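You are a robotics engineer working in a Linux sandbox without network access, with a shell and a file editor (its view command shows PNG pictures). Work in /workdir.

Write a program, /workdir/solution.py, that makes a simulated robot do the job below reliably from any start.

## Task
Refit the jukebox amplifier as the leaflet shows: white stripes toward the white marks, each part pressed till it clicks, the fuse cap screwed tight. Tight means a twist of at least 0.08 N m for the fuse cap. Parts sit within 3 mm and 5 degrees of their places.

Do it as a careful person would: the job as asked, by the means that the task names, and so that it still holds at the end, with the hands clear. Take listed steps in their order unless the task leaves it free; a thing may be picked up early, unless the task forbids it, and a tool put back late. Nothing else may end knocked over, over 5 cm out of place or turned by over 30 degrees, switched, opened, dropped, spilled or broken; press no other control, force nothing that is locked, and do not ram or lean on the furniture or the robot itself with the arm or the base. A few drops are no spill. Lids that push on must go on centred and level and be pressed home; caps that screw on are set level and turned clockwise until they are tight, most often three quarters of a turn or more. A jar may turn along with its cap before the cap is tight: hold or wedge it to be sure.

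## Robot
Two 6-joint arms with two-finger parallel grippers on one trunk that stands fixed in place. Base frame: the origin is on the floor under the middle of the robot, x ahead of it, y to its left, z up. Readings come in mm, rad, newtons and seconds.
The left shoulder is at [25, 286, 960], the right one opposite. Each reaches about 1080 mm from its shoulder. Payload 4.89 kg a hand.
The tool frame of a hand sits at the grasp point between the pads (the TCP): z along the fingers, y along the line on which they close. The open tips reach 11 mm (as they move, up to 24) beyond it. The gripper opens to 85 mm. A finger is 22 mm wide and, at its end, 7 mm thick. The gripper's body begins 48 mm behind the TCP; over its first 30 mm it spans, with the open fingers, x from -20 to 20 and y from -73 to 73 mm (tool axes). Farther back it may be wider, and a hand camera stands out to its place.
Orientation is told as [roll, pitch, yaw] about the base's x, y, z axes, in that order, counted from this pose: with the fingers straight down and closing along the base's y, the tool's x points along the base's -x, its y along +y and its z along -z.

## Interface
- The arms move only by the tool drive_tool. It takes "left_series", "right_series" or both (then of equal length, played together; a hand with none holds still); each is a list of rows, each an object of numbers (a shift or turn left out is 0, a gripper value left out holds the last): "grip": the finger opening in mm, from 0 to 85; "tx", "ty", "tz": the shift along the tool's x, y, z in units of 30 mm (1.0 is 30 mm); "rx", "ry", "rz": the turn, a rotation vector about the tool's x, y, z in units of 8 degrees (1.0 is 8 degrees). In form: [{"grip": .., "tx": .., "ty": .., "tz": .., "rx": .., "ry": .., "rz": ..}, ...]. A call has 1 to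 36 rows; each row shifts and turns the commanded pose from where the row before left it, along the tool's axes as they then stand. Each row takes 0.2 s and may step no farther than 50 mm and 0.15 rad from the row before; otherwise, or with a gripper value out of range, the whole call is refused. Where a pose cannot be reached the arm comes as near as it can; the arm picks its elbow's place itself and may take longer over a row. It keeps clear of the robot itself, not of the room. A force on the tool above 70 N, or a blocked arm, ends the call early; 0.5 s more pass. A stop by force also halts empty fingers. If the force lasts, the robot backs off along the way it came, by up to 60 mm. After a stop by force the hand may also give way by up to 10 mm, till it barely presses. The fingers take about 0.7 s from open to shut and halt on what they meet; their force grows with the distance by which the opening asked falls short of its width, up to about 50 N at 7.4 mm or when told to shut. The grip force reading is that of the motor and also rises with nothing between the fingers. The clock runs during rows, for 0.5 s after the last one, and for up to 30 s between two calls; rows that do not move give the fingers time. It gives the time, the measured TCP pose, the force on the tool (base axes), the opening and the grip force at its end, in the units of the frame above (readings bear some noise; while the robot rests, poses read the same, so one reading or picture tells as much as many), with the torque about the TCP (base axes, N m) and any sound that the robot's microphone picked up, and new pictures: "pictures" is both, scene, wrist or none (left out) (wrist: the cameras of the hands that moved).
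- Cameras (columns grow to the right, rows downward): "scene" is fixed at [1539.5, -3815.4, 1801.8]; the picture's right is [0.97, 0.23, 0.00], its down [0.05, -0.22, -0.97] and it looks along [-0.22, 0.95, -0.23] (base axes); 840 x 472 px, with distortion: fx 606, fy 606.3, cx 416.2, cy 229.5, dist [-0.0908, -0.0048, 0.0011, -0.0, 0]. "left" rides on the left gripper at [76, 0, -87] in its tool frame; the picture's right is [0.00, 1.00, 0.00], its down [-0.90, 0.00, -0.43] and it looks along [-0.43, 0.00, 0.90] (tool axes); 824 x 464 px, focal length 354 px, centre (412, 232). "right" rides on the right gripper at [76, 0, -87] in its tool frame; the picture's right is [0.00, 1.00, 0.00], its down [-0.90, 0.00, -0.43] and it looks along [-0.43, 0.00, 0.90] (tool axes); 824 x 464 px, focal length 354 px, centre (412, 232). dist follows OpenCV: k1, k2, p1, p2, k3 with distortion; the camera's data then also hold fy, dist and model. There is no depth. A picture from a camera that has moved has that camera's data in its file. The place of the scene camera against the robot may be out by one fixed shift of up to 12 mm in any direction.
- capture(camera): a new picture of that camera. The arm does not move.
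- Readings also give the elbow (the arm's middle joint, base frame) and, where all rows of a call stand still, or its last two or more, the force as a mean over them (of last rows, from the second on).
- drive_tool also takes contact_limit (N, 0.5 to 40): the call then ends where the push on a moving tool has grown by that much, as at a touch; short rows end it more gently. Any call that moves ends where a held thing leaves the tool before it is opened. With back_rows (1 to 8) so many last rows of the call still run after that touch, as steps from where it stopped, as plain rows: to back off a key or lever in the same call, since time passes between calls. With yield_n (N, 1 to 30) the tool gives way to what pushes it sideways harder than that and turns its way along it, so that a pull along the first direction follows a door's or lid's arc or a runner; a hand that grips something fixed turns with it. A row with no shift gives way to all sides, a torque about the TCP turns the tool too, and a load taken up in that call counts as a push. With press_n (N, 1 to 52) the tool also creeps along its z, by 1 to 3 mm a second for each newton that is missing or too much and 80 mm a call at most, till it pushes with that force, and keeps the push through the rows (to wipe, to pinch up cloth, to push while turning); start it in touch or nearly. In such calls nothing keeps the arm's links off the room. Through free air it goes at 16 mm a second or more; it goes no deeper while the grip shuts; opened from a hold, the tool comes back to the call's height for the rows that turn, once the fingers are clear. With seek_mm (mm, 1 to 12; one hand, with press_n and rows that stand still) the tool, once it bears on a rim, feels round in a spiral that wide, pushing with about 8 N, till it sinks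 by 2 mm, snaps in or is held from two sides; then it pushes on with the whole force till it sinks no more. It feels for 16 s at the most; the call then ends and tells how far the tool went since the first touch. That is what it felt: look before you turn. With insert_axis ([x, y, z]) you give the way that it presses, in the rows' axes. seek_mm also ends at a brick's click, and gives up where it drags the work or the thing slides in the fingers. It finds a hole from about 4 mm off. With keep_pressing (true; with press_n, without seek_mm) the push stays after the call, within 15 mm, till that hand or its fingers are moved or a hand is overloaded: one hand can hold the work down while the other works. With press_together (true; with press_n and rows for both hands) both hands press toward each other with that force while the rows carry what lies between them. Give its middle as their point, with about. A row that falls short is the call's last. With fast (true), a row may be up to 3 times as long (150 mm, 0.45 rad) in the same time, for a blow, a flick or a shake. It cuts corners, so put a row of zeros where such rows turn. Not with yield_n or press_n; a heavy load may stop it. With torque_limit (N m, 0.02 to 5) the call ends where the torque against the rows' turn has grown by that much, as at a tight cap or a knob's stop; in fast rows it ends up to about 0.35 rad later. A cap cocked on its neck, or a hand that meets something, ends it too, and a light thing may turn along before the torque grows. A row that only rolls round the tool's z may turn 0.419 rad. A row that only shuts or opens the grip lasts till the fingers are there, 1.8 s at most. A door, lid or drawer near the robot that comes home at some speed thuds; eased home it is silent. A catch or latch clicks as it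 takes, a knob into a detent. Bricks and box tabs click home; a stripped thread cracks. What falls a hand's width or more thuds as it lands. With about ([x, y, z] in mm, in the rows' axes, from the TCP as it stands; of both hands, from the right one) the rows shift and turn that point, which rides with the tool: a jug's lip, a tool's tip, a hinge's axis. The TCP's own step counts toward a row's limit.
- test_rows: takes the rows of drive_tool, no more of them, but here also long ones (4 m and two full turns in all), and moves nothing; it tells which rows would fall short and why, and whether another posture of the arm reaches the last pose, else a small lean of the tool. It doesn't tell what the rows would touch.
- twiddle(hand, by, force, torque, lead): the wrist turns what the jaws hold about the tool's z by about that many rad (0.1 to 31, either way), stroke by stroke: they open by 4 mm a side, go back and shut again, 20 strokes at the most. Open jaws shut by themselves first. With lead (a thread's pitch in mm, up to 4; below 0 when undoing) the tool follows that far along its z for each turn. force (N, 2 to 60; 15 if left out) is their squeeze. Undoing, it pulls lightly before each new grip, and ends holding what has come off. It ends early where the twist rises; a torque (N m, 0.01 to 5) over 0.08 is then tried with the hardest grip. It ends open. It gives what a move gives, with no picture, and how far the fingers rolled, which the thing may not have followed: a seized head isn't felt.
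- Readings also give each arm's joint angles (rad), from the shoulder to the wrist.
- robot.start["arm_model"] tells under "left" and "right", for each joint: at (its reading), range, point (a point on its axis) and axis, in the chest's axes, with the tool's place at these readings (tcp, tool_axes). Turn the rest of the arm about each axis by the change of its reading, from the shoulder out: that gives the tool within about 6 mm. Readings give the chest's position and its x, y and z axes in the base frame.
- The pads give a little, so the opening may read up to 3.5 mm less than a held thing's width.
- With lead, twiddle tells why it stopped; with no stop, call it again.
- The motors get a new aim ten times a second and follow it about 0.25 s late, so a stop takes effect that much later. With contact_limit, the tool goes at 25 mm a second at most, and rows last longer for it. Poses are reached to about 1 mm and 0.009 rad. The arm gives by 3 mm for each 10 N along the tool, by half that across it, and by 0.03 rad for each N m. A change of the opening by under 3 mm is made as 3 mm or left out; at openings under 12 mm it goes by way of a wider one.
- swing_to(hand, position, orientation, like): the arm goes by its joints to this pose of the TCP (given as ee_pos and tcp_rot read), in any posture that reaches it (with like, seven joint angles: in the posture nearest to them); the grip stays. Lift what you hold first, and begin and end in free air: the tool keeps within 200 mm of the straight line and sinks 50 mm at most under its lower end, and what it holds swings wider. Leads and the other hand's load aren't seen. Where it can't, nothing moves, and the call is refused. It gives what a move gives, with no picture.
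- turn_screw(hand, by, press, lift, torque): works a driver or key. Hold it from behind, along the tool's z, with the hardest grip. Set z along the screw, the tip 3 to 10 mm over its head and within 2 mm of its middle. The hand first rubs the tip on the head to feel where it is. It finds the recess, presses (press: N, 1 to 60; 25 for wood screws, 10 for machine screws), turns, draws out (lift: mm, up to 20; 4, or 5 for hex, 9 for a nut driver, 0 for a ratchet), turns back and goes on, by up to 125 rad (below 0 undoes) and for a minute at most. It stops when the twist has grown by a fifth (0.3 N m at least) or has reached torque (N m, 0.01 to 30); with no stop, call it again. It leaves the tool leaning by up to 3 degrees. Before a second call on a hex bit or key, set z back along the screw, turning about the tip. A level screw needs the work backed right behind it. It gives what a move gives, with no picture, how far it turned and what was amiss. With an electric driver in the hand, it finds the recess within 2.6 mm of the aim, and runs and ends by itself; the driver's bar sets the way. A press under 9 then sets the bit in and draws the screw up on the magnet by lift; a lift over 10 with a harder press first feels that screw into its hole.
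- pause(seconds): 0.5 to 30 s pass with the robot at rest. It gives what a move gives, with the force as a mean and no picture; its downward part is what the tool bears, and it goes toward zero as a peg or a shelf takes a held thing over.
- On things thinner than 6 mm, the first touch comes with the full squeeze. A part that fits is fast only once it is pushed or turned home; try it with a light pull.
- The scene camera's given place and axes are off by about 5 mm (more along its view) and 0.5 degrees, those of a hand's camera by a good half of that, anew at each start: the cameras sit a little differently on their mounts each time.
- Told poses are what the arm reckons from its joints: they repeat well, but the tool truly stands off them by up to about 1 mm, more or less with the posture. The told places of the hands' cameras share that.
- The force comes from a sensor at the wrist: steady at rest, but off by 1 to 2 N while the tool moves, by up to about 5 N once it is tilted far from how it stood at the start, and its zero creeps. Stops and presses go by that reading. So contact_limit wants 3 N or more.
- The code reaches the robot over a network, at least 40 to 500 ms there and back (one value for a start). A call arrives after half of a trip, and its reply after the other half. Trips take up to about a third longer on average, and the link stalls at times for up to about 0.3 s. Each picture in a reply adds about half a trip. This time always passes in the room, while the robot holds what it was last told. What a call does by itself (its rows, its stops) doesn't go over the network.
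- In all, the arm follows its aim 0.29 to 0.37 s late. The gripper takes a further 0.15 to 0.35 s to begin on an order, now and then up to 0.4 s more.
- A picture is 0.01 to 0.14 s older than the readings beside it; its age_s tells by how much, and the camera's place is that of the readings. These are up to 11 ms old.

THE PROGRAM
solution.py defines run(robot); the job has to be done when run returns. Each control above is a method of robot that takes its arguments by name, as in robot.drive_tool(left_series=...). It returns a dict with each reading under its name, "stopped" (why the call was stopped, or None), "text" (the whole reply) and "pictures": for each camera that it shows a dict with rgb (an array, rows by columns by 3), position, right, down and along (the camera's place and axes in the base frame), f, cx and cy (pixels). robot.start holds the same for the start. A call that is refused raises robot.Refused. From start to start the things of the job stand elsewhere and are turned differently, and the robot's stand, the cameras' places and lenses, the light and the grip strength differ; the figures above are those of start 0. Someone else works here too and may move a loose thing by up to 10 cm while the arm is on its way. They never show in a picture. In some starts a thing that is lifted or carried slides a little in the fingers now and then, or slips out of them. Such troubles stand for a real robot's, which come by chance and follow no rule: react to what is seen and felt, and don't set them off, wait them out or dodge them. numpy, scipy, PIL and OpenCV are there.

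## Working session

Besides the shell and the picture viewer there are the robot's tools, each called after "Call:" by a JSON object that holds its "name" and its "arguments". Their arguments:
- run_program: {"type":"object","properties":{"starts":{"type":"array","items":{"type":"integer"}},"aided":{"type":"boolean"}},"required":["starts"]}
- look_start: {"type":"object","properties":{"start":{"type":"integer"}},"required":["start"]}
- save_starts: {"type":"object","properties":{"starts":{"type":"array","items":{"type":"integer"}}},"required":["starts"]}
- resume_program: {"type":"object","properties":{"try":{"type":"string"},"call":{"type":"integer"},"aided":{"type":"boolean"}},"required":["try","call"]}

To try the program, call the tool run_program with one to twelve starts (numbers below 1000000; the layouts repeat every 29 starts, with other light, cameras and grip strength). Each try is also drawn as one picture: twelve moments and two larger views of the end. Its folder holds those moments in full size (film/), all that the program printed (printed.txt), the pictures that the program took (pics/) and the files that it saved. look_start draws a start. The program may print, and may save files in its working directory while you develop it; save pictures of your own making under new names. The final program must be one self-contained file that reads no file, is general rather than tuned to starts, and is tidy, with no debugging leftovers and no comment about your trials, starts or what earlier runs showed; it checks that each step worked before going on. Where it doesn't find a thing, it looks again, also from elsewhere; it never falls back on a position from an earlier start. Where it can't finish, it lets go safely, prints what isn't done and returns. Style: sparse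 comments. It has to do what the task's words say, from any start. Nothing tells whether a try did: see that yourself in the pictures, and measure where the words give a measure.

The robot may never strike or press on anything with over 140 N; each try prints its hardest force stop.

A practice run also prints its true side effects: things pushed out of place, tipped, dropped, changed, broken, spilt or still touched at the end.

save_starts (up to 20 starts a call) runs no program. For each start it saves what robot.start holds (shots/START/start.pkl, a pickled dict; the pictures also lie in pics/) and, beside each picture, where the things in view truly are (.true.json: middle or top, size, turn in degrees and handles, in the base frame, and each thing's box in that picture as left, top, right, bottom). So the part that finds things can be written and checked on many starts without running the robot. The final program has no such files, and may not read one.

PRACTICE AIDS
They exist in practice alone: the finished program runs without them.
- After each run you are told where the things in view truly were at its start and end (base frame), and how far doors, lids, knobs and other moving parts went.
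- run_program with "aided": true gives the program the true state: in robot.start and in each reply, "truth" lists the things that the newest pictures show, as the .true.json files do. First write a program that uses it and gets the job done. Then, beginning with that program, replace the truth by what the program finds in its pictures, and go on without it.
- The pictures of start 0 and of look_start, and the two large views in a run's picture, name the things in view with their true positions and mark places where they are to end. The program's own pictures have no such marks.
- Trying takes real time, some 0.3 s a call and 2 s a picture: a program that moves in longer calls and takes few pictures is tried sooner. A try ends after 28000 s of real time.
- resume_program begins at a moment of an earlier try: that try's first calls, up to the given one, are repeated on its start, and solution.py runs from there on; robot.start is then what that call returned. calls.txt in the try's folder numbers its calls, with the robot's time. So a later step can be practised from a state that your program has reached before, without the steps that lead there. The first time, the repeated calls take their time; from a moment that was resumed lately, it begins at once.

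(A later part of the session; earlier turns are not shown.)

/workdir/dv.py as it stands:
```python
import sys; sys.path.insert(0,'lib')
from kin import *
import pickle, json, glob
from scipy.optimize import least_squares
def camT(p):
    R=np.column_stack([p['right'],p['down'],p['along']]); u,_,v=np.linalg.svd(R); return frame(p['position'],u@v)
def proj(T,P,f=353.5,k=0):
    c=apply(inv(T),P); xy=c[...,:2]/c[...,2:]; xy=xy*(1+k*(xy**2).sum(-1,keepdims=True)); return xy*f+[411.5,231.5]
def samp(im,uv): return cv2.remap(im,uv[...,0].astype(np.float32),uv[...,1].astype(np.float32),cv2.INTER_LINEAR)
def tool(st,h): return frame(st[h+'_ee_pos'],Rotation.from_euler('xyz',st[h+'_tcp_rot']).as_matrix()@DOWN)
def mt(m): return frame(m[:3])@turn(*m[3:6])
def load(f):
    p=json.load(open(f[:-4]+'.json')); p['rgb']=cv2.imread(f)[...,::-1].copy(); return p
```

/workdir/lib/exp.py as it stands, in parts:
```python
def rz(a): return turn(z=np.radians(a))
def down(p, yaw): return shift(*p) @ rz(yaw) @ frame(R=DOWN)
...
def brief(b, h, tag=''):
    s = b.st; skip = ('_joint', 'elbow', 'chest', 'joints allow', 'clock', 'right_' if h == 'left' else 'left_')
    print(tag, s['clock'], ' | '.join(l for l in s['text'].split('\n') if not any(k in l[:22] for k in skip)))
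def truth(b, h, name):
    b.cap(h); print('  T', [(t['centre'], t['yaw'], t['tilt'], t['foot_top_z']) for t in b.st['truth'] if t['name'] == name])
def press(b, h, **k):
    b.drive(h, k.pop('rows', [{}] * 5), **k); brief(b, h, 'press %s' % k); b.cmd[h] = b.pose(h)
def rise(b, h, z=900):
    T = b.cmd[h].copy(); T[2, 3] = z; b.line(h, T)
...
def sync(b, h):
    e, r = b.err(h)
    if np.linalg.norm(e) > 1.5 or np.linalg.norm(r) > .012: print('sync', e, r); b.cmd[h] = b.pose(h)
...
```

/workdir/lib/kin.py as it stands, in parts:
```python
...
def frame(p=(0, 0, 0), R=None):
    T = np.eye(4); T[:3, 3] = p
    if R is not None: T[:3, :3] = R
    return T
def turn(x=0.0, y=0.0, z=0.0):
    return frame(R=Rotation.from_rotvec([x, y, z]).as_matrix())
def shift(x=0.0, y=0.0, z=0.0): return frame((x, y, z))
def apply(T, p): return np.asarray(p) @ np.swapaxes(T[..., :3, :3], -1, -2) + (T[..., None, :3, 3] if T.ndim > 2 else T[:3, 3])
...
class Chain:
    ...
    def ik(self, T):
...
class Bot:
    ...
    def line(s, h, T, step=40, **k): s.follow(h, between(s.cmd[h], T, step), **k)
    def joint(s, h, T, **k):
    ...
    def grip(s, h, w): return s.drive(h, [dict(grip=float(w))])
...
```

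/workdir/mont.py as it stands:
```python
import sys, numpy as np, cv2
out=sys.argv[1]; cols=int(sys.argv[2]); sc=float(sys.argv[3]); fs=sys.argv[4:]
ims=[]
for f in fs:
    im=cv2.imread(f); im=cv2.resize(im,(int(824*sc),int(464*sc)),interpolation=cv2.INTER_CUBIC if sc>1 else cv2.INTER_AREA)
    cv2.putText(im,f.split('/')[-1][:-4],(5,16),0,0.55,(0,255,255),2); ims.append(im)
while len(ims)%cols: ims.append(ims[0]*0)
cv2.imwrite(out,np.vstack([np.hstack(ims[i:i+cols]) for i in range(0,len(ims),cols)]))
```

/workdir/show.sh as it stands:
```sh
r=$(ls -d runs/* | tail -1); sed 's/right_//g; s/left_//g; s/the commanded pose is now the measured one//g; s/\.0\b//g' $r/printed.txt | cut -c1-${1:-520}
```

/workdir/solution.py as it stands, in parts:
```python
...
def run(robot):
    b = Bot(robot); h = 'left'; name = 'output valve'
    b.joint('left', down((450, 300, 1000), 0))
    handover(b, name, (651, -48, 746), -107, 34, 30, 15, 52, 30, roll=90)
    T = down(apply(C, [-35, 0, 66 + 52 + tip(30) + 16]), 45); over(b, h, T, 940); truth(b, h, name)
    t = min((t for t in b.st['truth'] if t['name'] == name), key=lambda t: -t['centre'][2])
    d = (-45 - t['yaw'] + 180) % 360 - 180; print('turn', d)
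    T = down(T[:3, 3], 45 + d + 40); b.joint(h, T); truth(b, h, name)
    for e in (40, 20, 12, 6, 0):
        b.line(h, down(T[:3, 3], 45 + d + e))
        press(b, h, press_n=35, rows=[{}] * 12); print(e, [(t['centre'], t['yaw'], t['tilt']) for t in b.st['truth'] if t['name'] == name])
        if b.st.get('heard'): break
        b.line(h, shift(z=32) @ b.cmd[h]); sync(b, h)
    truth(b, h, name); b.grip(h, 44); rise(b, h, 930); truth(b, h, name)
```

```bash
cd /workdir; cat > /tmp/a.py <<'E'
exec(open('lib/kin.py').read()); exec(open('lib/exp.py').read())
L=Chain(1,(60,420,960)); R=Chain(-1,(60,-420,960))
for Hp in [(520,-20,900),(520,-100,900),(620,-20,900)]:
  H = shift(*Hp) @ turn(x=np.radians(45)) @ down((0, 0, 0), 90)
  print('R',np.round(R.ik(H),2), H[:3,2].round(2), H[:3,0].round(2))
  P = H@ frame((0, 0, 8)) @ turn(y=-np.pi / 2) @ shift(z=-30)
  print('axis',P[:3,2].round(2))
  for roll in range(-180,180,45):
    G = P @ shift(z=52+23) @ turn(x=np.pi) @ rz(roll)
    print(roll,np.round(L.ik(G),2),np.round(L.ik(G@shift(z=-70)),2),G[:3,0].round(2))
E
python3 /tmp/a.py
```

```text
R [ 0.2   0.37  2.1   2.66  0.8  -1.29] [ 0.    0.71 -0.71] [-0.   -0.71 -0.71]
axis [0.   0.71 0.71]
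-180 [0.2  0.31 2.08 2.59 0.81 1.85] [0.1  0.16 2.08 2.34 0.79 1.71] [-0.   -0.71  0.71]
-135 [0.2  0.31 2.08 2.59 0.81 1.07] [0.1  0.16 2.08 2.34 0.79 0.93] [-0.71 -0.5   0.5 ]
-90 [0.2  0.31 2.08 2.59 0.81 0.28] [0.1  0.16 2.08 2.34 0.79 0.14] [-1.  0. -0.]
-45 [ 0.2   0.31  2.08  2.59  0.81 -0.5 ] [ 0.1   0.16  2.08  2.34  0.79 -0.64] [-0.71  0.5  -0.5 ]
0 [ 0.2   0.31  2.08  2.59  0.81 -1.29] [ 0.1   0.16  2.08  2.34  0.79 -1.43] [-0.    0.71 -0.71]
45 [ 0.2   0.31  2.08  2.59  0.81 -2.07] [ 0.1   0.16  2.08  2.34  0.79 -2.21] [ 0.71  0.5  -0.5 ]
90 [ 0.2   0.31  2.08  2.59  0.81 -2.86] [nan nan nan nan nan nan] [ 1.  0. -0.]
135 [0.2  0.31 2.08 2.59 0.81 2.64] [0.1  0.16 2.08 2.34 0.79 2.5 ] [ 0.71 -0.5   0.5 ]
R [ 0.03  0.27  2.18  2.48  0.79 -1.53] [ 0.    0.71 -0.71] [-0.   -0.71 -0.71]
axis [0.   0.71 0.71]
-180 [0.35 0.42 1.96 2.71 0.84 2.05] [0.26 0.27 1.99 2.51 0.82 1.93] [-0.   -0.71  0.71]
-135 [0.35 0.42 1.96 2.71 0.84 1.26] [0.26 0.27 1.99 2.51 0.82 1.15] [-0.71 -0.5   0.5 ]
-90 [0.35 0.42 1.96 2.71 0.84 0.48] [0.26 0.27 1.99 2.51 0.82 0.36] [-1.  0. -0.]
-45 [ 0.35  0.42  1.96  2.71  0.84 -0.31] [ 0.26  0.27  1.99  2.51  0.82 -0.42] [-0.71  0.5  -0.5 ]
0 [ 0.35  0.42  1.96  2.71  0.84 -1.09] [ 0.26  0.27  1.99  2.51  0.82 -1.21] [-0.    0.71 -0.71]
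45 [ 0.35  0.42  1.96  2.71  0.84 -1.88] [ 0.26  0.27  1.99  2.51  0.82 -1.99] [ 0.71  0.5  -0.5 ]
90 [ 0.35  0.42  1.96  2.71  0.84 -2.66] [ 0.26  0.27  1.99  2.51  0.82 -2.78] [ 1.  0. -0.]
135 [0.35 0.42 1.96 2.71 0.84 2.83] [0.26 0.27 1.99 2.51 0.82 2.72] [ 0.71 -0.5   0.5 ]
R [ 0.16  0.52  1.83  2.51  0.8  -1.34] [ 0.    0.71 -0.71] [-0.   -0.71 -0.71]
axis [0.   0.71 0.71]
-180 [0.17 0.48 1.81 2.45 0.8  1.81] [0.08 0.36 1.81 2.25 0.79 1.69] [-0.   -0.71  0.71]
-135 [0.17 0.48 1.81 2.45 0.8  1.02] [0.08 0.36 1.81 2.25 0.79 0.9 ] [-0.71 -0.5   0.5 ]
-90 [0.17 0.48 1.81 2.45 0.8  0.24] [0.08 0.36 1.81 2.25 0.79 0.12] [-1.  0. -0.]
-45 [ 0.17  0.48  1.81  2.45  0.8  -0.55] [ 0.08  0.36  1.81  2.25  0.79 -0.67] [-0.71  0.5  -0.5 ]
0 [ 0.17  0.48  1.81  2.45  0.8  -1.33] [ 0.08  0.36  1.81  2.25  0.79 -1.45] [-0.    0.71 -0.71]
45 [ 0.17  0.48  1.81  2.45  0.8  -2.12] [ 0.08  0.36  1.81  2.25  0.79 -2.24] [ 0.71  0.5  -0.5 ]
90 [ 0.17  0.48  1.81  2.45  0.8  -2.91] [nan nan nan nan nan nan] [ 1.  0. -0.]
135 [0.17 0.48 1.81 2.45 0.8  2.59] [0.08 0.36 1.81 2.25 0.79 2.48] [ 0.71 -0.5   0.5 ]
```

```bash
cd /workdir; sed -i 's/roll=90)/roll=-90)/' solution.py; python3 - <<'E'
import pickle
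s=pickle.load(open('shots/0/start.pkl','rb'))
for j in s['arm_model']['left']['joints'] if 'joints' in s['arm_model']['left'] else s['arm_model']['left']: print(j)
E
```

```text
at
range
point
axis
slides
tcp
tool_axes
```

Call:
{"name": "run_program", "arguments": {"starts": [0], "aided": true}}

```text
start 0: the program ran to its end; ended at 78 s after 42 calls; force stops 0; side effects: none; picture: runs/012_start0/film.png
truly, at the start (base frame, mm): amplifier chassis middle [752.0, 80.0, 787.0], turned -45.0 degrees; cartridge fuse middle [793.0, -194.0, 750.0], turned -45.0 degrees; small valve middle [834.0, -319.0, 740.0], turned 178.0 degrees; valve shield middle [416.0, 179.0, 744.0], turned -18.0 degrees; small valve middle [763.0, -262.0, 740.0], turned 83.0 degrees; valve shield middle [611.0, 220.0, 744.0], turned 115.0 degrees; small valve middle [930.0, -291.0, 740.0], turned -65.0 degrees; valve shield middle [578.0, -3.0, 744.0], turned -72.0 degrees; capacitor middle [896.0, -371.0, 747.0], turned 72.0 degrees; tall valve middle [682.0, -141.0, 750.0], turned 121.0 degrees; output valve middle [1004.0, -118.0, 746.0], turned -57.0 degrees; output valve middle [651.0, -48.0, 746.0], turned -17.0 degrees; fuse cap middle [453.0, 27.0, 742.0], turned 22.0 degrees; pilot bulb middle [739.0, -211.0, 735.0], turned -77.0 degrees; lamp cover middle [555.0, 79.0, 741.0], turned -46.0 degrees; volume knob middle [590.0, -101.0, 740.0], turned -2.0 degrees
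truly, at the end (base frame, mm): amplifier chassis middle [752.0, 80.0, 787.0], turned -45.0 degrees; small valve middle [834.0, -319.0, 740.0], turned 178.0 degrees; valve shield middle [416.0, 179.0, 744.0], turned -18.0 degrees; valve shield middle [611.0, 220.0, 744.0], turned 115.0 degrees; small valve middle [930.0, -291.0, 740.0], turned -65.0 degrees; valve shield middle [578.0, -3.0, 744.0], turned -72.0 degrees; capacitor middle [896.0, -371.0, 747.0], turned 72.0 degrees; tall valve middle [682.0, -141.0, 750.0], turned 121.0 degrees; output valve middle [1004.0, -118.0, 746.0], turned -57.0 degrees; output valve middle [727.0, 105.0, 831.0], turned -16.0 degrees; fuse cap middle [453.0, 27.0, 742.0], turned 22.0 degrees; pilot bulb middle [739.0, -211.0, 735.0], turned -77.0 degrees; lamp cover middle [555.0, 79.0, 741.0], turned -46.0 degrees; volume knob middle [590.0, -101.0, 740.0], turned -2.0 degrees; amplifier leaflet middle [960.0, 188.0, 863.0], turned -46.0 degrees; valve block middle [875.0, -190.0, 739.0], turned -45.0 degrees
-57.0, 91, [729.0, 763.0]), ([520.0, -8.0, 893.0], 180.0, 46, [850.0, 935.0])]
  T [([1004.0, -118.0, 746.0], -57.0, 91, [729.0, 763.0]), ([520.0, -8.0, 892.0], 180.0, 46, [850.0, 935.0])]
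  T [([1004.0, -118.0, 746.0], -57.0, 91, [729.0, 763.0]), ([727.0, 104.0, 845.0], -135.0, 1, [800.0, 890.0])]
turn 90.0
  T [([1004.0, -118.0, 746.0], -57.0, 91, [729.0, 763.0]), ([727.0, 105.0, 846.0], -5.0, 1, [801.0, 890.0])]
press {'press_n': 35} 49.9 left_ee_pos: [727.3, 104.6, 871.5] | left_tcp_rot: [0.002, 0.009, 3.056] | left_force: [-7.2, 4.0, 35.6] | left_mean force: [-4.56, 2.42, 23.21] | left_torque: [0.08, 0.07, 0.02] | left_width: 30.0 | left_grasp_force: 49.7
40 [([1004.0, -118.0, 746.0], -57.0, 91), ([728.0, 105.0, 830.0], -6.0, 0)]
sync [-0.7 -0.1 18.6] [-0.002 -0.009 -0.   ]
press {'press_n': 35} 55.8 left_ee_pos: [727.6, 103.6, 870.9] | left_tcp_rot: [-0.011, 0.005, 2.96] | left_force: [-7.3, 6.8, 35.5] | left_mean force: [-4.05, 4.83, 23.37] | left_torque: [0.19, 0.18, -0.04] | left_width: 30.0 | left_grasp_force: 50.0
20 [([1004.0, -118.0, 746.0], -57.0, 91), ([727.0, 104.0, 830.0], -11.0, 1)]
sync [-1.   0.6 17.6] [-0.004 -0.005  0.002]
press {'press_n': 35} 61.6 left_ee_pos: [727.7, 103.5, 870.9] | left_tcp_rot: [-0.01, 0.007, 2.958] | left_force: [-4.8, 8.0, 35.1] | left_mean force: [-3.51, 5.49, 23.62] | left_torque: [0.08, 0.16, -0.02] | left_width: 30.0 | left_grasp_force: 49.9
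12 [([1004.0, -118.0, 746.0], -57.0, 91), ([727.0, 104.0, 830.0], -12.0, 1)]
sync [-0.5  1.5 18.6] [-0.003 -0.007  0.   ]
press {'press_n': 35} 67.2 left_ee_pos: [728.0, 103.3, 870.5] | left_tcp_rot: [-0.012, 0.009, 2.959] | left_force: [-5.0, 7.9, 35.0] | left_mean force: [-3.64, 5.71, 23.82] | left_torque: [0.09, 0.13, -0.02] | left_width: 30.0 | left_grasp_force: 50.1
6 [([1004.0, -118.0, 746.0], -57.0, 91), ([727.0, 104.0, 830.0], -12.0, 1)]
sync [-1.   1.4 18.5] [-0.003 -0.009  0.001]
press {'press_n': 35} 72.9 left_ee_pos: [727.9, 103.3, 870.1] | left_tcp_rot: [-0.014, 0.01, 2.958] | left_force: [-4.7, 7.0, 34.9] | left_mean force: [-3.53, 5.3, 23.82] | left_torque: [0.19, 0.15, -0.02] | left_width: 30.0 | left_grasp_force: 50.3
0 [([1004.0, -118.0, 746.0], -57.0, 91), ([728.0, 104.0, 830.0], -12.0, 1)]
sync [-0.4  1.7 17.9] [-0.004 -0.008  0.   ]
  T [([1004.0, -118.0, 746.0], -57.0, 91, [729.0, 763.0]), ([727.0, 102.0, 844.0], -12.0, 1, [800.0, 889.0])]
  T [([1004.0, -118.0, 746.0], -57.0, 91, [729.0, 763.0]), ([727.0, 105.0, 831.0], -16.0, 0, [787.0, 875.0])]
```

```bash
cd /workdir; ./show.sh 400 | head -24; ls runs/012_start0/pics
```

```text
000_left.json
000_left.png
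000_right.json
000_right.png
000_scene.json
000_scene.png
013_left.json
013_left.png
014_right.json
014_right.png
018_left.json
018_left.png
022_right.json
022_right.png
027_left.json
027_left.png
030_left.json
030_left.png
051_left.json
051_left.png
054_left.json
054_left.pngbash: ./show.sh: Permission denied
```

View /workdir/runs/012_start0/film.png

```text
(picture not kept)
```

```bash
cd /workdir; bash show.sh 400 | head -14; cd runs/012_start0/pics; python3 ../../../mont.py /workdir/view/m.png 2 1 013_left.png 014_right.png 018_left.png 022_right.png 030_left.png 054_left.png; cd /workdir; python3 - <<'E'
import pickle
s=pickle.load(open('shots/0/start.pkl','rb'))
print(s['arm_model']['left']['range'],s['arm_model']['right']['range'])
E
```

```text
pick 10.7 ee_pos: [651.7, -44.4, 759.8] | tcp_rot: [0, 0, -1.87] | force: [-0.8, 0.1, 0.5] | mean force: [-0.77, -0.3, 0.33] | torque: [-0.02, -0.09, 0.01] | width: 30 | grasp_force: 50.1
  T [([1004, -118, 746], -57, 91, [729, 763]), ([520, -8, 893], 180, 46, [850, 935])]
[520.06957521  -7.5168858  892.80526212]
  T [([1004, -118, 746], -57, 91, [729, 763]), ([520, -7, 893], 180, 46, [850, 935])]
at 25.3 ee_pos: [519.9, 22, 922.1] | tcp_rot: [-0.786, -0.002, 0.002] | force: [-0.2, 1.7, 0.9] | torque: [-0.14, 0.03, 0.09] | width: 44 | grasp_force: 0
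(array([0.2, 0.2, 0.3]), array([ 0.002, -0.003,  0.002])) (array([ 0.3, -0.1, -0.1]), array([-0.002,  0.   , -0.   ]))
closed 27 ee_pos: [519.9, 22.1, 922.1] | tcp_rot: [-0.786, -0.002, 0.002] | force: [0.1, 2.4, 1] | mean force: [-0.24, 1.89, 0.95] | torque: [-0.3, 0.12, 0.12] | width: 30 | grasp_force: 49.6
[-1.2, -2.8, -0.7]
  T [([1004, -118, 746], -57, 91, [729, 763]), ([520, -8, 893], 180, 46, [850, 935])]
  T [([1004, -118, 746], -57, 91, [729, 763]), ([520, -8, 892], 180, 46, [850, 935])]
  T [([1004, -118, 746], -57, 91, [729, 763]), ([727, 104, 845], -135, 1, [800, 890])]
turn 90
  T [([1004, -118, 746], -57, 91, [729, 763]), ([727, 105, 846], -5, 1, [801, 890])]
press {'press_n': 35} 49.9 ee_pos: [727.3, 104.6, 871.5] | tcp_rot: [0.002, 0.009, 3.056] | force: [-7.2, 4, 35.6] | mean force: [-4.56, 2.42, 23.21] | torque: [0.08, 0.07, 0.02] | width: 30 | grasp_force: 49.7
[[-2.96706, 2.96706], [-1.65806, 1.95477], [0.0, 0.0], [0.03491, 2.86234], [-1.15192, 4.76475], [-2.96706, 2.96706], [-3.05433, 3.05433]] [[-2.96706, 2.96706], [-1.65806, 1.95477], [0.0, 0.0], [0.03491, 2.86234], [-1.15192, 4.76475], [-2.96706, 2.96706], [-3.05433, 3.05433]]
```

View /workdir/view/m.png

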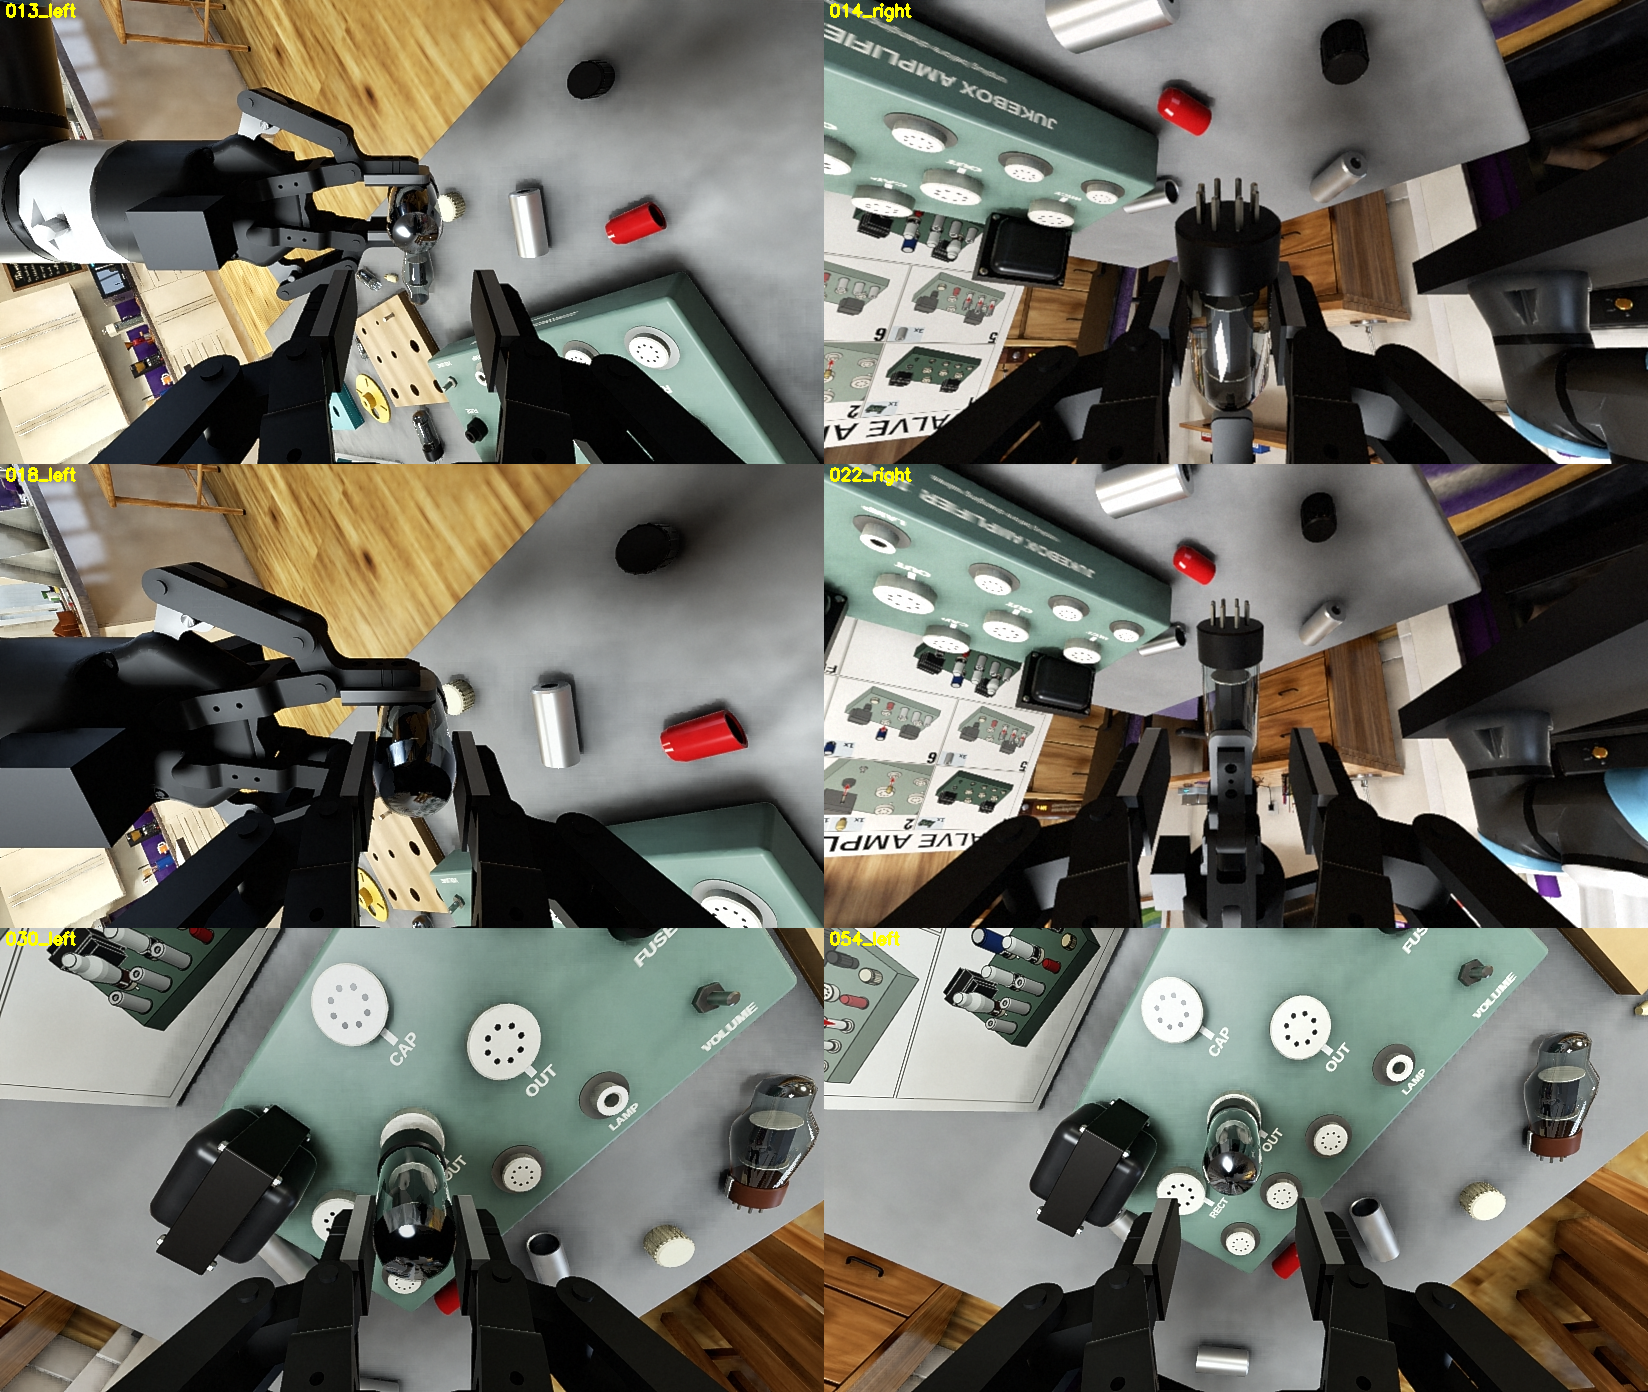

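```bash
cd /workdir; cat runs/012_start0/calls.txt | sed -n 17,28p; cat lib/kin.py lib/exp.py > solution.py; cat >> solution.py <<'E'
def run(robot):
    b = Bot(robot); h = 'left'; name = 'output valve'
    T = b.cmd[h]; print(T.round(2))
    for e in (24, 16, 10, 5, 0, -90, -180):
        b.joint(h, down(T[:3, 3], 135 + e))
        press(b, h, press_n=35, rows=[{}] * 12); print(e, [(t['centre'], t['yaw'], t['tilt']) for t in b.st['truth'] if t['name'] == name])
        if b.st.get('heard'): break
        b.line(h, shift(z=32) @ b.cmd[h]); sync(b, h); brief(b,h,'up')
    truth(b, h, name); b.grip(h, 44); rise(b, h, 930); truth(b, h, name)
E
```

```text
17 30.6 s capture
18 34.1 s drive_tool
19 36.7 s drive_tool
20 38.0 s drive_tool
21 38.3 s capture
22 45.0 s drive_tool
23 45.3 s capture
24 46.6 s drive_tool
25 49.9 s drive_tool
26 51.1 s drive_tool
27 52.4 s drive_tool
28 55.8 s drive_tool
```

Call:
{"name": "resume_program", "arguments": {"try": "012_start0", "call": 20, "aided": true}}

```text
start 0: the program crashed; ended at 38 s after 0 calls; force stops 0; side effects: amp output is still touched; picture: runs/013_start0/film.png
truly, at the start (base frame, mm): amplifier chassis middle [752.0, 80.0, 787.0], turned -45.0 degrees; cartridge fuse middle [793.0, -194.0, 750.0], turned -45.0 degrees; small valve middle [834.0, -319.0, 740.0], turned 178.0 degrees; valve shield middle [416.0, 179.0, 744.0], turned -18.0 degrees; small valve middle [763.0, -262.0, 740.0], turned 83.0 degrees; valve shield middle [611.0, 220.0, 744.0], turned 115.0 degrees; small valve middle [930.0, -291.0, 740.0], turned -65.0 degrees; valve shield middle [578.0, -3.0, 744.0], turned -72.0 degrees; capacitor middle [896.0, -371.0, 747.0], turned 72.0 degrees; tall valve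 middle [682.0, -141.0, 750.0], turned 121.0 degrees; output valve middle [1004.0, -118.0, 746.0], turned -57.0 degrees; output valve middle [651.0, -48.0, 746.0], turned -17.0 degrees; fuse cap middle [453.0, 27.0, 742.0], turned 22.0 degrees; pilot bulb middle [739.0, -211.0, 735.0], turned -77.0 degrees; lamp cover middle [555.0, 79.0, 741.0], turned -46.0 degrees; volume knob middle [590.0, -101.0, 740.0], turned -2.0 degrees
truly, at the end (base frame, mm): amplifier chassis middle [752.0, 80.0, 787.0], turned -45.0 degrees; cartridge fuse middle [793.0, -194.0, 750.0], turned -45.0 degrees; small valve middle [834.0, -319.0, 740.0], turned 178.0 degrees; valve shield middle [416.0, 179.0, 744.0], turned -18.0 degrees; small valve middle [763.0, -262.0, 740.0], turned 83.0 degrees; valve shield middle [611.0, 220.0, 744.0], turned 115.0 degrees; small valve middle [930.0, -291.0, 740.0], turned -65.0 degrees; valve shield middle [578.0, -3.0, 744.0], turned -72.0 degrees; capacitor middle [896.0, -371.0, 747.0], turned 72.0 degrees; tall valve middle [682.0, -141.0, 750.0], turned 121.0 degrees; output valve middle [1004.0, -118.0, 746.0], turned -57.0 degrees; output valve middle [727.0, 104.0, 845.0], turned -135.0 degrees; fuse cap middle [453.0, 27.0, 742.0], turned 22.0 degrees; pilot bulb middle [739.0, -211.0, 735.0], turned -77.0 degrees; lamp cover middle [555.0, 79.0, 741.0], turned -46.0 degrees; volume knob middle [590.0, -101.0, 740.0], turned -2.0 degrees
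[[-7.100e-01 -7.100e-01  0.000e+00  7.272e+02]
 [-7.100e-01  7.100e-01 -0.000e+00  1.048e+02]
 [ 0.000e+00 -0.000e+00 -1.000e+00  8.873e+02]
 [ 0.000e+00  0.000e+00  0.000e+00  1.000e+00]]
Traceback (most recent call last):
  File "solution.py", line 137, in run
    b.joint(h, down(T[:3, 3], 135 + e))
    ~~~~~~~^^^^^^^^^^^^^^^^^^^^^^^^^^^^
  File "solution.py", line 89, in joint
    assert np.isfinite(q0).all() and np.isfinite(q1).all(), (q0, q1)
           ^^^^^^^^^^^^^^^^^^^^^^^^^^^^^^^^^^^^^^^^^^^^^^^
AssertionError: (array([0.25823132, 0.68108322, 1.31333947, 1.99701481, 1.56928604,
       1.04323328]), array([nan, nan, nan, nan, nan, nan]))
```

```bash
cd /workdir; sed -i 's/for e in (24, 16, 10, 5, 0, -90, -180)/for e in (19, 14, 9, 4, 0, -90, -180)/' solution.py
```

```text
(no output)
```

Call:
{"name": "resume_program", "arguments": {"try": "012_start0", "call": 20, "aided": true}}

```text
start 0: the program ran to its end; ended at 50 s after 6 calls; force stops 0; side effects: none; picture: runs/014_start0/film.png
truly, at the start (base frame, mm): amplifier chassis middle [752.0, 80.0, 787.0], turned -45.0 degrees; cartridge fuse middle [793.0, -194.0, 750.0], turned -45.0 degrees; small valve middle [834.0, -319.0, 740.0], turned 178.0 degrees; valve shield middle [416.0, 179.0, 744.0], turned -18.0 degrees; small valve middle [763.0, -262.0, 740.0], turned 83.0 degrees; valve shield middle [611.0, 220.0, 744.0], turned 115.0 degrees; small valve middle [930.0, -291.0, 740.0], turned -65.0 degrees; valve shield middle [578.0, -3.0, 744.0], turned -72.0 degrees; capacitor middle [896.0, -371.0, 747.0], turned 72.0 degrees; tall valve middle [682.0, -141.0, 750.0], turned 121.0 degrees; output valve middle [1004.0, -118.0, 746.0], turned -57.0 degrees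; output valve middle [651.0, -48.0, 746.0], turned -17.0 degrees; fuse cap middle [453.0, 27.0, 742.0], turned 22.0 degrees; pilot bulb middle [739.0, -211.0, 735.0], turned -77.0 degrees; lamp cover middle [555.0, 79.0, 741.0], turned -46.0 degrees; volume knob middle [590.0, -101.0, 740.0], turned -2.0 degrees
truly, at the end (base frame, mm): amplifier chassis middle [752.0, 80.0, 787.0], turned -45.0 degrees; small valve middle [834.0, -319.0, 740.0], turned 178.0 degrees; valve shield middle [416.0, 179.0, 744.0], turned -18.0 degrees; valve shield middle [611.0, 220.0, 744.0], turned 115.0 degrees; small valve middle [930.0, -291.0, 740.0], turned -65.0 degrees; valve shield middle [578.0, -3.0, 744.0], turned -72.0 degrees; capacitor middle [896.0, -371.0, 747.0], turned 72.0 degrees; tall valve middle [682.0, -141.0, 750.0], turned 121.0 degrees; output valve middle [1004.0, -118.0, 746.0], turned -57.0 degrees; output valve middle [727.0, 105.0, 830.0], turned -27.0 degrees; fuse cap middle [453.0, 27.0, 742.0], turned 22.0 degrees; lamp cover middle [555.0, 79.0, 741.0], turned -46.0 degrees; volume knob middle [590.0, -101.0, 740.0], turned -2.0 degrees; amplifier leaflet middle [960.0, 188.0, 863.0], turned -46.0 degrees; valve block middle [875.0, -190.0, 739.0], turned -45.0 degrees
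[[-7.100e-01 -7.100e-01  0.000e+00  7.272e+02]
 [-7.100e-01  7.100e-01 -0.000e+00  1.048e+02]
 [ 0.000e+00 -0.000e+00 -1.000e+00  8.873e+02]
 [ 0.000e+00  0.000e+00  0.000e+00  1.000e+00]]
press {'press_n': 35} 45.1 left_ee_pos: [727.2, 104.8, 871.7] | left_tcp_rot: [-0.002, 0.003, 2.688] | left_force: [-9.0, 4.1, 33.8] | left_mean force: [-5.95, 2.45, 22.98] | left_torque: [-0.03, 0.21, 0.02] | left_width: 30.0 | left_grasp_force: 49.5 | heard: snap
19 [([1004.0, -118.0, 746.0], -57.0, 91), ([727.0, 105.0, 830.0], -27.0, 0)]
  T [([1004.0, -118.0, 746.0], -57.0, 91, [729.0, 763.0]), ([727.0, 105.0, 830.0], -27.0, 0, [786.0, 874.0])]
  T [([1004.0, -118.0, 746.0], -57.0, 91, [729.0, 763.0]), ([727.0, 105.0, 830.0], -27.0, 0, [786.0, 874.0])]
```

```bash
cd /workdir
cat > /tmp/a.py <<'E'
import sys; sys.path.insert(0,'/workdir')
from dv import *
exec(open('lib/exp.py').read())
S={'RECT':(-105,0),'OUT1':(-35,0),'OUT2':(35,0),'CAP':(0,68),'s1':(-120,-64),'s2':(-65,-64),'s3':(-10,-64),'lamp':(52,-66),'knob':(115,-64),'fuse':(112,-6)}
for s in range(29):
    T={}
    for cam in ['scene','left','right']:
        for x in json.load(open(f'shots/{s}/pics/000_{cam}.true.json'))['things']: T[(x['name'],tuple(x['centre']))]=x
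    ch=[x for x in T.values() if 'chassis' in x['name']][0]
    Cf=shift(*ch['centre'][:2],730)@rz(ch['yaw'])
    d=lambda p:(np.hypot(p[0]-60,p[1]-420),np.hypot(p[0]-60,p[1]+420))
    D=np.array([d(apply(Cf,[*v,0])) for v in S.values()])
    print(s,len(T),ch['centre'][:2],ch['yaw'],'L',D[:,0].round().astype(int).tolist(),'R',D[:,1].round().astype(int).tolist())
    print('    ',' '.join('%s%s:%d/%d'%(x['name'][:2]+x['name'].split()[-1][:2],'^' if x['tilt']<45 else '',*d(x['centre'])) for x in T.values() if x is not ch))
E
python3 /tmp/a.py
```

```text
0 16 [752.0, 80.0] -45.0 L [672, 738, 804, 796, 637, 690, 743, 803, 865, 876] R [843, 849, 860, 921, 779, 782, 789, 799, 818, 873]
     cafu^:956/767 smva:1070/780 vash:429/696 smva:979/720 vash:586/844 smva:1123/879 vash:668/664 caca:1150/837 tava:837/681 ouva:1086/991 ouva:753/698 fuca^:555/595 pibu:926/710 laco:601/702 vokn^:743/618
1 16 [748.0, -22.0] -42.0 L [714, 783, 852, 831, 690, 745, 800, 862, 925, 928] R [769, 785, 806, 860, 703, 715, 731, 751, 780, 831]
     cafu^:1040/755 smva:1142/964 vash:541/789 smva:1088/924 vash:786/533 smva:925/677 vash:687/599 caca:1165/784 tava:860/658 ouva:1001/630 ouva:972/656 fuca^:558/642 pibu:1231/873 laco:561/473 vokn^:765/620
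2 15 [764.0, 165.0] -44.0 L [654, 717, 781, 779, 613, 664, 716, 774, 834, 850] R [910, 912, 920, 983, 846, 847, 851, 857, 873, 928]
     cafu^:961/811 vash:457/660 smva:1076/820 vash:470/809 smva:754/688 vash:347/703 caca:1068/1054 tava:1166/902 ouva:1006/744 ouva:857/765 fuca^:672/677 pibu:991/1011 laco:565/744 vokn^:548/628
3 16 [742.0, 171.0] -41.0 L [629, 693, 759, 753, 591, 643, 696, 755, 817, 830] R [894, 898, 908, 970, 829, 832, 838, 847, 864, 919]
     cafu^:912/790 smva:1033/1020 vash:397/684 smva:850/792 vash:474/862 smva:775/767 vash:589/665 caca:1091/1004 tava:1112/873 ouva:953/987 ouva:751/713 fuca^:535/635 pibu:597/746 laco:589/1018 vokn^:459/767
4 16 [750.0, 117.0] 133.0 L [851, 786, 722, 729, 889, 839, 790, 736, 681, 655] R [890, 878, 872, 807, 956, 946, 939, 937, 936, 878]
     cafu^:956/767 smva:1025/964 vash:523/712 smva:777/629 vash:526/840 smva:885/651 vash:433/808 caca:920/709 tava:786/683 ouva:966/915 ouva:694/725 fuca^:643/576 pibu:672/634 vokn^:603/726 amle^:880/1096
5 16 [789.0, 77.0] 140.0 L [908, 840, 772, 791, 939, 886, 834, 776, 717, 700] R [916, 892, 873, 817, 981, 963, 947, 934, 922, 865]
     cafu^:1006/796 smva:947/755 vash:833/645 smva:1187/1052 vash:518/753 smva:1141/1025 vash:439/657 caca:1217/914 tava:1065/774 ouva:789/738 ouva:748/609 fuca^:623/724 pibu:624/627 laco:689/673 vokn^:618/931
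6 16 [794.0, 131.0] -46.0 L [695, 757, 821, 819, 653, 704, 755, 813, 873, 890] R [911, 914, 923, 985, 847, 848, 853, 861, 877, 932]
     cafu^:961/811 smva:832/791 vash:715/703 smva:1066/1014 vash:553/923 smva:997/759 vash:549/744 caca^:1106/976 tava:924/736 ouva:990/959 ouva:1005/1030 fuca^:797/713 pibu:805/673 laco:593/662 vokn^:537/851
7 16 [724.0, -18.0] -45.0 L [693, 761, 830, 812, 666, 721, 775, 837, 899, 904] R [758, 769, 785, 842, 693, 700, 712, 728, 752, 805]
     cafu^:1001/705 smva:858/585 vash:565/679 smva:1103/730 vash:590/758 smva:1059/916 vash:697/575 caca:983/895 tava:1037/644 ouva:797/602 ouva:1180/824 fuca^:764/514 pibu:914/635 laco:587/560 vokn^:521/543
8 16 [717.0, 83.0] -49.0 L [642, 706, 771, 766, 603, 655, 707, 766, 828, 841] R [828, 826, 830, 895, 765, 762, 763, 767, 780, 836]
     cafu^:966/738 smva:1107/745 vash:517/648 smva:1113/950 vash:528/542 smva:937/647 vash:440/752 caca:1020/721 tava:1039/925 ouva:772/615 ouva:663/659 fuca^:688/569 pibu:898/784 laco:384/652 vokn^:867/703
9 16 [706.0, 16.0] -44.0 L [660, 728, 796, 779, 632, 687, 741, 803, 865, 871] R [764, 773, 787, 846, 700, 705, 715, 728, 751, 804]
     cafu^:952/679 smva:1048/948 smva:1078/678 vash:495/763 smva:864/642 caca:952/630 tava:1014/878 ouva:788/534 ouva:1112/934 fuca^:558/527 laco:522/630 vokn^:625/575 amle^:834/990 vabl^:1008/761 rotr^:1182/779
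10 16 [751.0, 38.0] -49.0 L [692, 757, 823, 815, 655, 708, 760, 820, 881, 894] R [822, 825, 834, 896, 758, 759, 764, 773, 790, 845]
     cafu^:1001/799 smva:966/825 vash:600/569 smva:914/623 vash:552/765 smva:1125/823 vash:512/616 caca:1120/779 tava:861/692 ouva:1199/878 ouva:727/665 fuca^:536/886 pibu:741/592 laco:687/541 vokn^:760/552
11 16 [647.0, -441.0] -92.0 L [959, 1014, 1070, 1084, 908, 952, 997, 1048, 1103, 1131] R [597, 588, 588, 655, 537, 527, 523, 524, 536, 592]
     cafu^:1145/471 smva:1110/418 vash:719/405 smva:957/447 vash:783/582 smva:1179/451 vash:843/447 caca:1337/586 tava:1388/787 ouva:1014/414 ouva:1266/698 fuca^:827/363 pibu:1073/435 laco:780/473 vokn^:697/511
12 16 [745.0, 94.0] -46.0 L [661, 726, 791, 785, 624, 676, 729, 788, 850, 863] R [850, 853, 861, 924, 786, 787, 792, 800, 816, 872]
     cafu^:942/758 smva:1001/720 vash:375/777 smva:841/653 vash:406/651 smva:802/636 vash:502/746 caca:1111/1005 tava:1107/807 ouva:666/687 ouva:996/957 fuca^:564/591 pibu:613/603 laco:582/877 vokn^:463/852
13 15 [722.0, 200.0] -47.0 L [608, 667, 729, 733, 562, 610, 660, 716, 776, 795] R [913, 908, 908, 975, 852, 846, 843, 842, 851, 908]
     cafu^:912/790 smva:710/754 vash:660/736 vash:443/834 smva:946/985 vash:385/687 caca:855/856 tava:772/683 ouva:1103/877 ouva:1070/1021 fuca^:531/771 laco:561/702 vokn^:471/733 amle^:879/1137
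14 16 [741.0, 76.0] -45.0 L [664, 730, 796, 787, 629, 682, 736, 796, 858, 868] R [833, 838, 849, 910, 768, 771, 778, 788, 807, 861]
     cafu^:956/767 smva:1137/1004 vash:780/634 smva:1047/955 vash:561/926 smva:1154/888 vash:606/654 caca:1030/733 tava^:1028/900 ouva:881/645 fuca^:689/668 pibu:961/735 laco:478/632 vokn^:521/702 vabl^:1018/846
15 16 [663.0, 137.0] 133.0 L [765, 699, 634, 644, 801, 751, 701, 647, 592, 566] R [828, 822, 821, 753, 894, 888, 885, 888, 892, 834]
     cafu^:1009/762 smva:866/705 vash:589/653 smva:1035/932 vash:465/668 smva:796/642 vash:716/652 caca:1008/676 tava:1086/743 ouva:916/754 ouva:1149/775 fuca^:807/712 pibu:961/682 vokn^:876/613 rotr^:1230/850
16 16 [743.0, 103.0] -41.0 L [653, 719, 787, 775, 621, 674, 728, 788, 851, 860] R [845, 854, 868, 927, 781, 786, 796, 809, 830, 884]
     cafu^:956/767 smva:1132/1005 vash:760/727 smva:902/723 vash:680/662 smva:1056/755 vash:459/756 caca:874/642 tava:1009/964 ouva:1150/834 ouva:774/663 fuca^:525/882 pibu:823/721 laco:688/578 vokn^:629/697
17 16 [759.0, 104.0] -47.0 L [671, 735, 800, 796, 632, 683, 735, 794, 855, 870] R [869, 871, 878, 941, 805, 805, 809, 816, 831, 887]
     cafu^:956/767 smva:1088/776 vash:589/957 smva:851/620 vash:507/743 smva:846/755 vash:549/655 caca:1002/963 tava:1158/858 ouva:747/716 ouva:805/643 fuca^:607/618 pibu:888/724 laco:407/690 vokn^:559/821
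18 16 [767.0, 149.0] -44.0 L [662, 725, 789, 786, 622, 673, 725, 783, 844, 859] R [900, 904, 913, 975, 836, 838, 843, 851, 867, 922]
     cafu^:912/790 smva:778/770 vash:589/738 smva:1035/988 vash:423/854 smva:1096/1035 vash:497/647 caca:749/689 tava:1017/766 ouva:824/684 ouva:591/659 fuca^:539/900 pibu:703/732 laco:544/834 vokn^:667/637
19 16 [808.0, -23.0] -48.0 L [770, 836, 903, 892, 736, 789, 843, 903, 965, 975] R [828, 839, 856, 913, 762, 770, 782, 798, 823, 875]
     cafu^:1053/777 smva:1066/756 vash:691/874 smva:858/700 vash:698/617 smva:1227/851 vash:632/666 caca:1137/1021 tava:1139/980 ouva:992/686 ouva:853/598 fuca^:791/676 laco:619/545 vokn^:569/735 vabl^:1112/859
20 16 [707.0, -457.0] -95.0 L [1013, 1064, 1116, 1136, 958, 999, 1041, 1088, 1141, 1172] R [660, 650, 648, 716, 600, 590, 585, 583, 592, 648]
     cafu^:1210/540 smva:1146/464 vash:797/629 smva:1309/550 vash:711/502 smva:1186/485 vash:916/677 caca:1067/427 tava:1408/878 ouva:843/388 ouva:997/463 fuca^:1005/827 pibu:892/376 laco:875/731 vokn^:912/511
21 16 [766.0, 104.0] -48.0 L [679, 742, 806, 803, 638, 689, 740, 798, 859, 875] R [876, 877, 883, 947, 812, 811, 815, 820, 835, 891]
     cafu^:956/767 smva:1081/750 vash:588/965 smva:999/747 vash:607/674 smva:900/699 vash:455/813 caca:1040/977 tava:1139/838 ouva:877/744 ouva:973/698 fuca^:580/735 pibu:820/646 laco:687/667 vokn^:736/619
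22 16 [750.0, 162.0] -47.0 L [644, 706, 768, 769, 601, 651, 701, 758, 818, 836] R [904, 902, 905, 971, 841, 838, 838, 841, 853, 909]
     cafu^:906/790 smva:843/667 vash:813/702 smva:922/959 vash:584/675 smva:808/754 vash:610/992 caca:1030/1030 tava:731/731 ouva:1112/893 ouva:974/749 fuca^:494/865 pibu:1056/797 laco:490/725 vokn^:498/657
23 16 [762.0, 157.0] -49.0 L [659, 719, 781, 784, 614, 662, 712, 768, 828, 847] R [912, 908, 910, 977, 850, 845, 844, 846, 856, 913]
     cafu^:912/790 smva:970/782 vash:500/837 smva:824/714 vash:384/826 smva:864/731 vash:546/675 caca:1051/784 tava:1099/857 ouva:663/760 ouva:808/759 fuca^:686/698 pibu:868/770 laco:570/738 vokn^:462/697
24 16 [747.0, 159.0] 136.0 L [832, 767, 703, 711, 870, 821, 771, 718, 663, 636] R [915, 903, 896, 831, 981, 971, 963, 961, 958, 900]
     cafu^:961/811 smva:885/819 vash:598/995 smva:1093/1001 vash:666/651 smva:971/982 vash:653/747 caca:1164/893 tava:919/722 ouva:807/746 ouva:767/662 fuca^:546/879 pibu:588/698 laco:541/1004 vokn^:501/804
25 16 [705.0, 27.0] -43.0 L [653, 721, 790, 772, 626, 681, 735, 796, 859, 864] R [769, 778, 793, 851, 704, 710, 720, 734, 757, 810]
     cafu^:952/679 smva:1101/666 vash:616/615 smva:848/606 vash:502/655 smva:951/639 vash:540/486 caca:891/676 tava:1014/897 ouva:684/499 ouva:1141/733 pibu:771/537 laco:554/543 vokn^:797/665 amle^:829/997
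26 16 [745.0, 162.0] -48.0 L [641, 701, 763, 766, 596, 645, 696, 752, 812, 831] R [902, 899, 901, 967, 840, 835, 835, 836, 846, 903]
     cafu^:919/792 smva:759/678 vash:593/722 smva:935/978 vash:393/706 smva:838/694 vash:589/996 caca:798/749 tava:1069/1016 ouva:893/722 ouva:988/1020 fuca^:516/767 pibu:1059/779 laco:491/878 vokn^:666/749
27 16 [717.0, 1.0] -44.0 L [677, 745, 814, 796, 650, 705, 759, 821, 883, 888] R [763, 773, 789, 847, 698, 705, 716, 731, 755, 808]
     cafu^:1002/707 smva:990/659 vash:513/514 smva:1198/845 vash:639/621 smva:1144/757 vash:579/839 caca:1123/967 tava:826/630 ouva:1014/914 ouva:780/535 pibu:911/653 laco:494/817 vokn^:563/724 amle^:877/995
28 16 [775.0, 86.0] -50.0 L [695, 758, 821, 820, 653, 704, 755, 813, 873, 890] R [874, 874, 880, 944, 810, 809, 811, 816, 830, 886]
     cafu^:960/771 smva:684/638 vash:786/721 smva:1104/972 vash:589/703 smva:858/746 vash:490/614 caca:759/652 tava:951/684 ouva^:969/878 ouva:1040/1012 fuca^:526/932 pibu:1046/723 laco:554/822 vokn^:763/589
```

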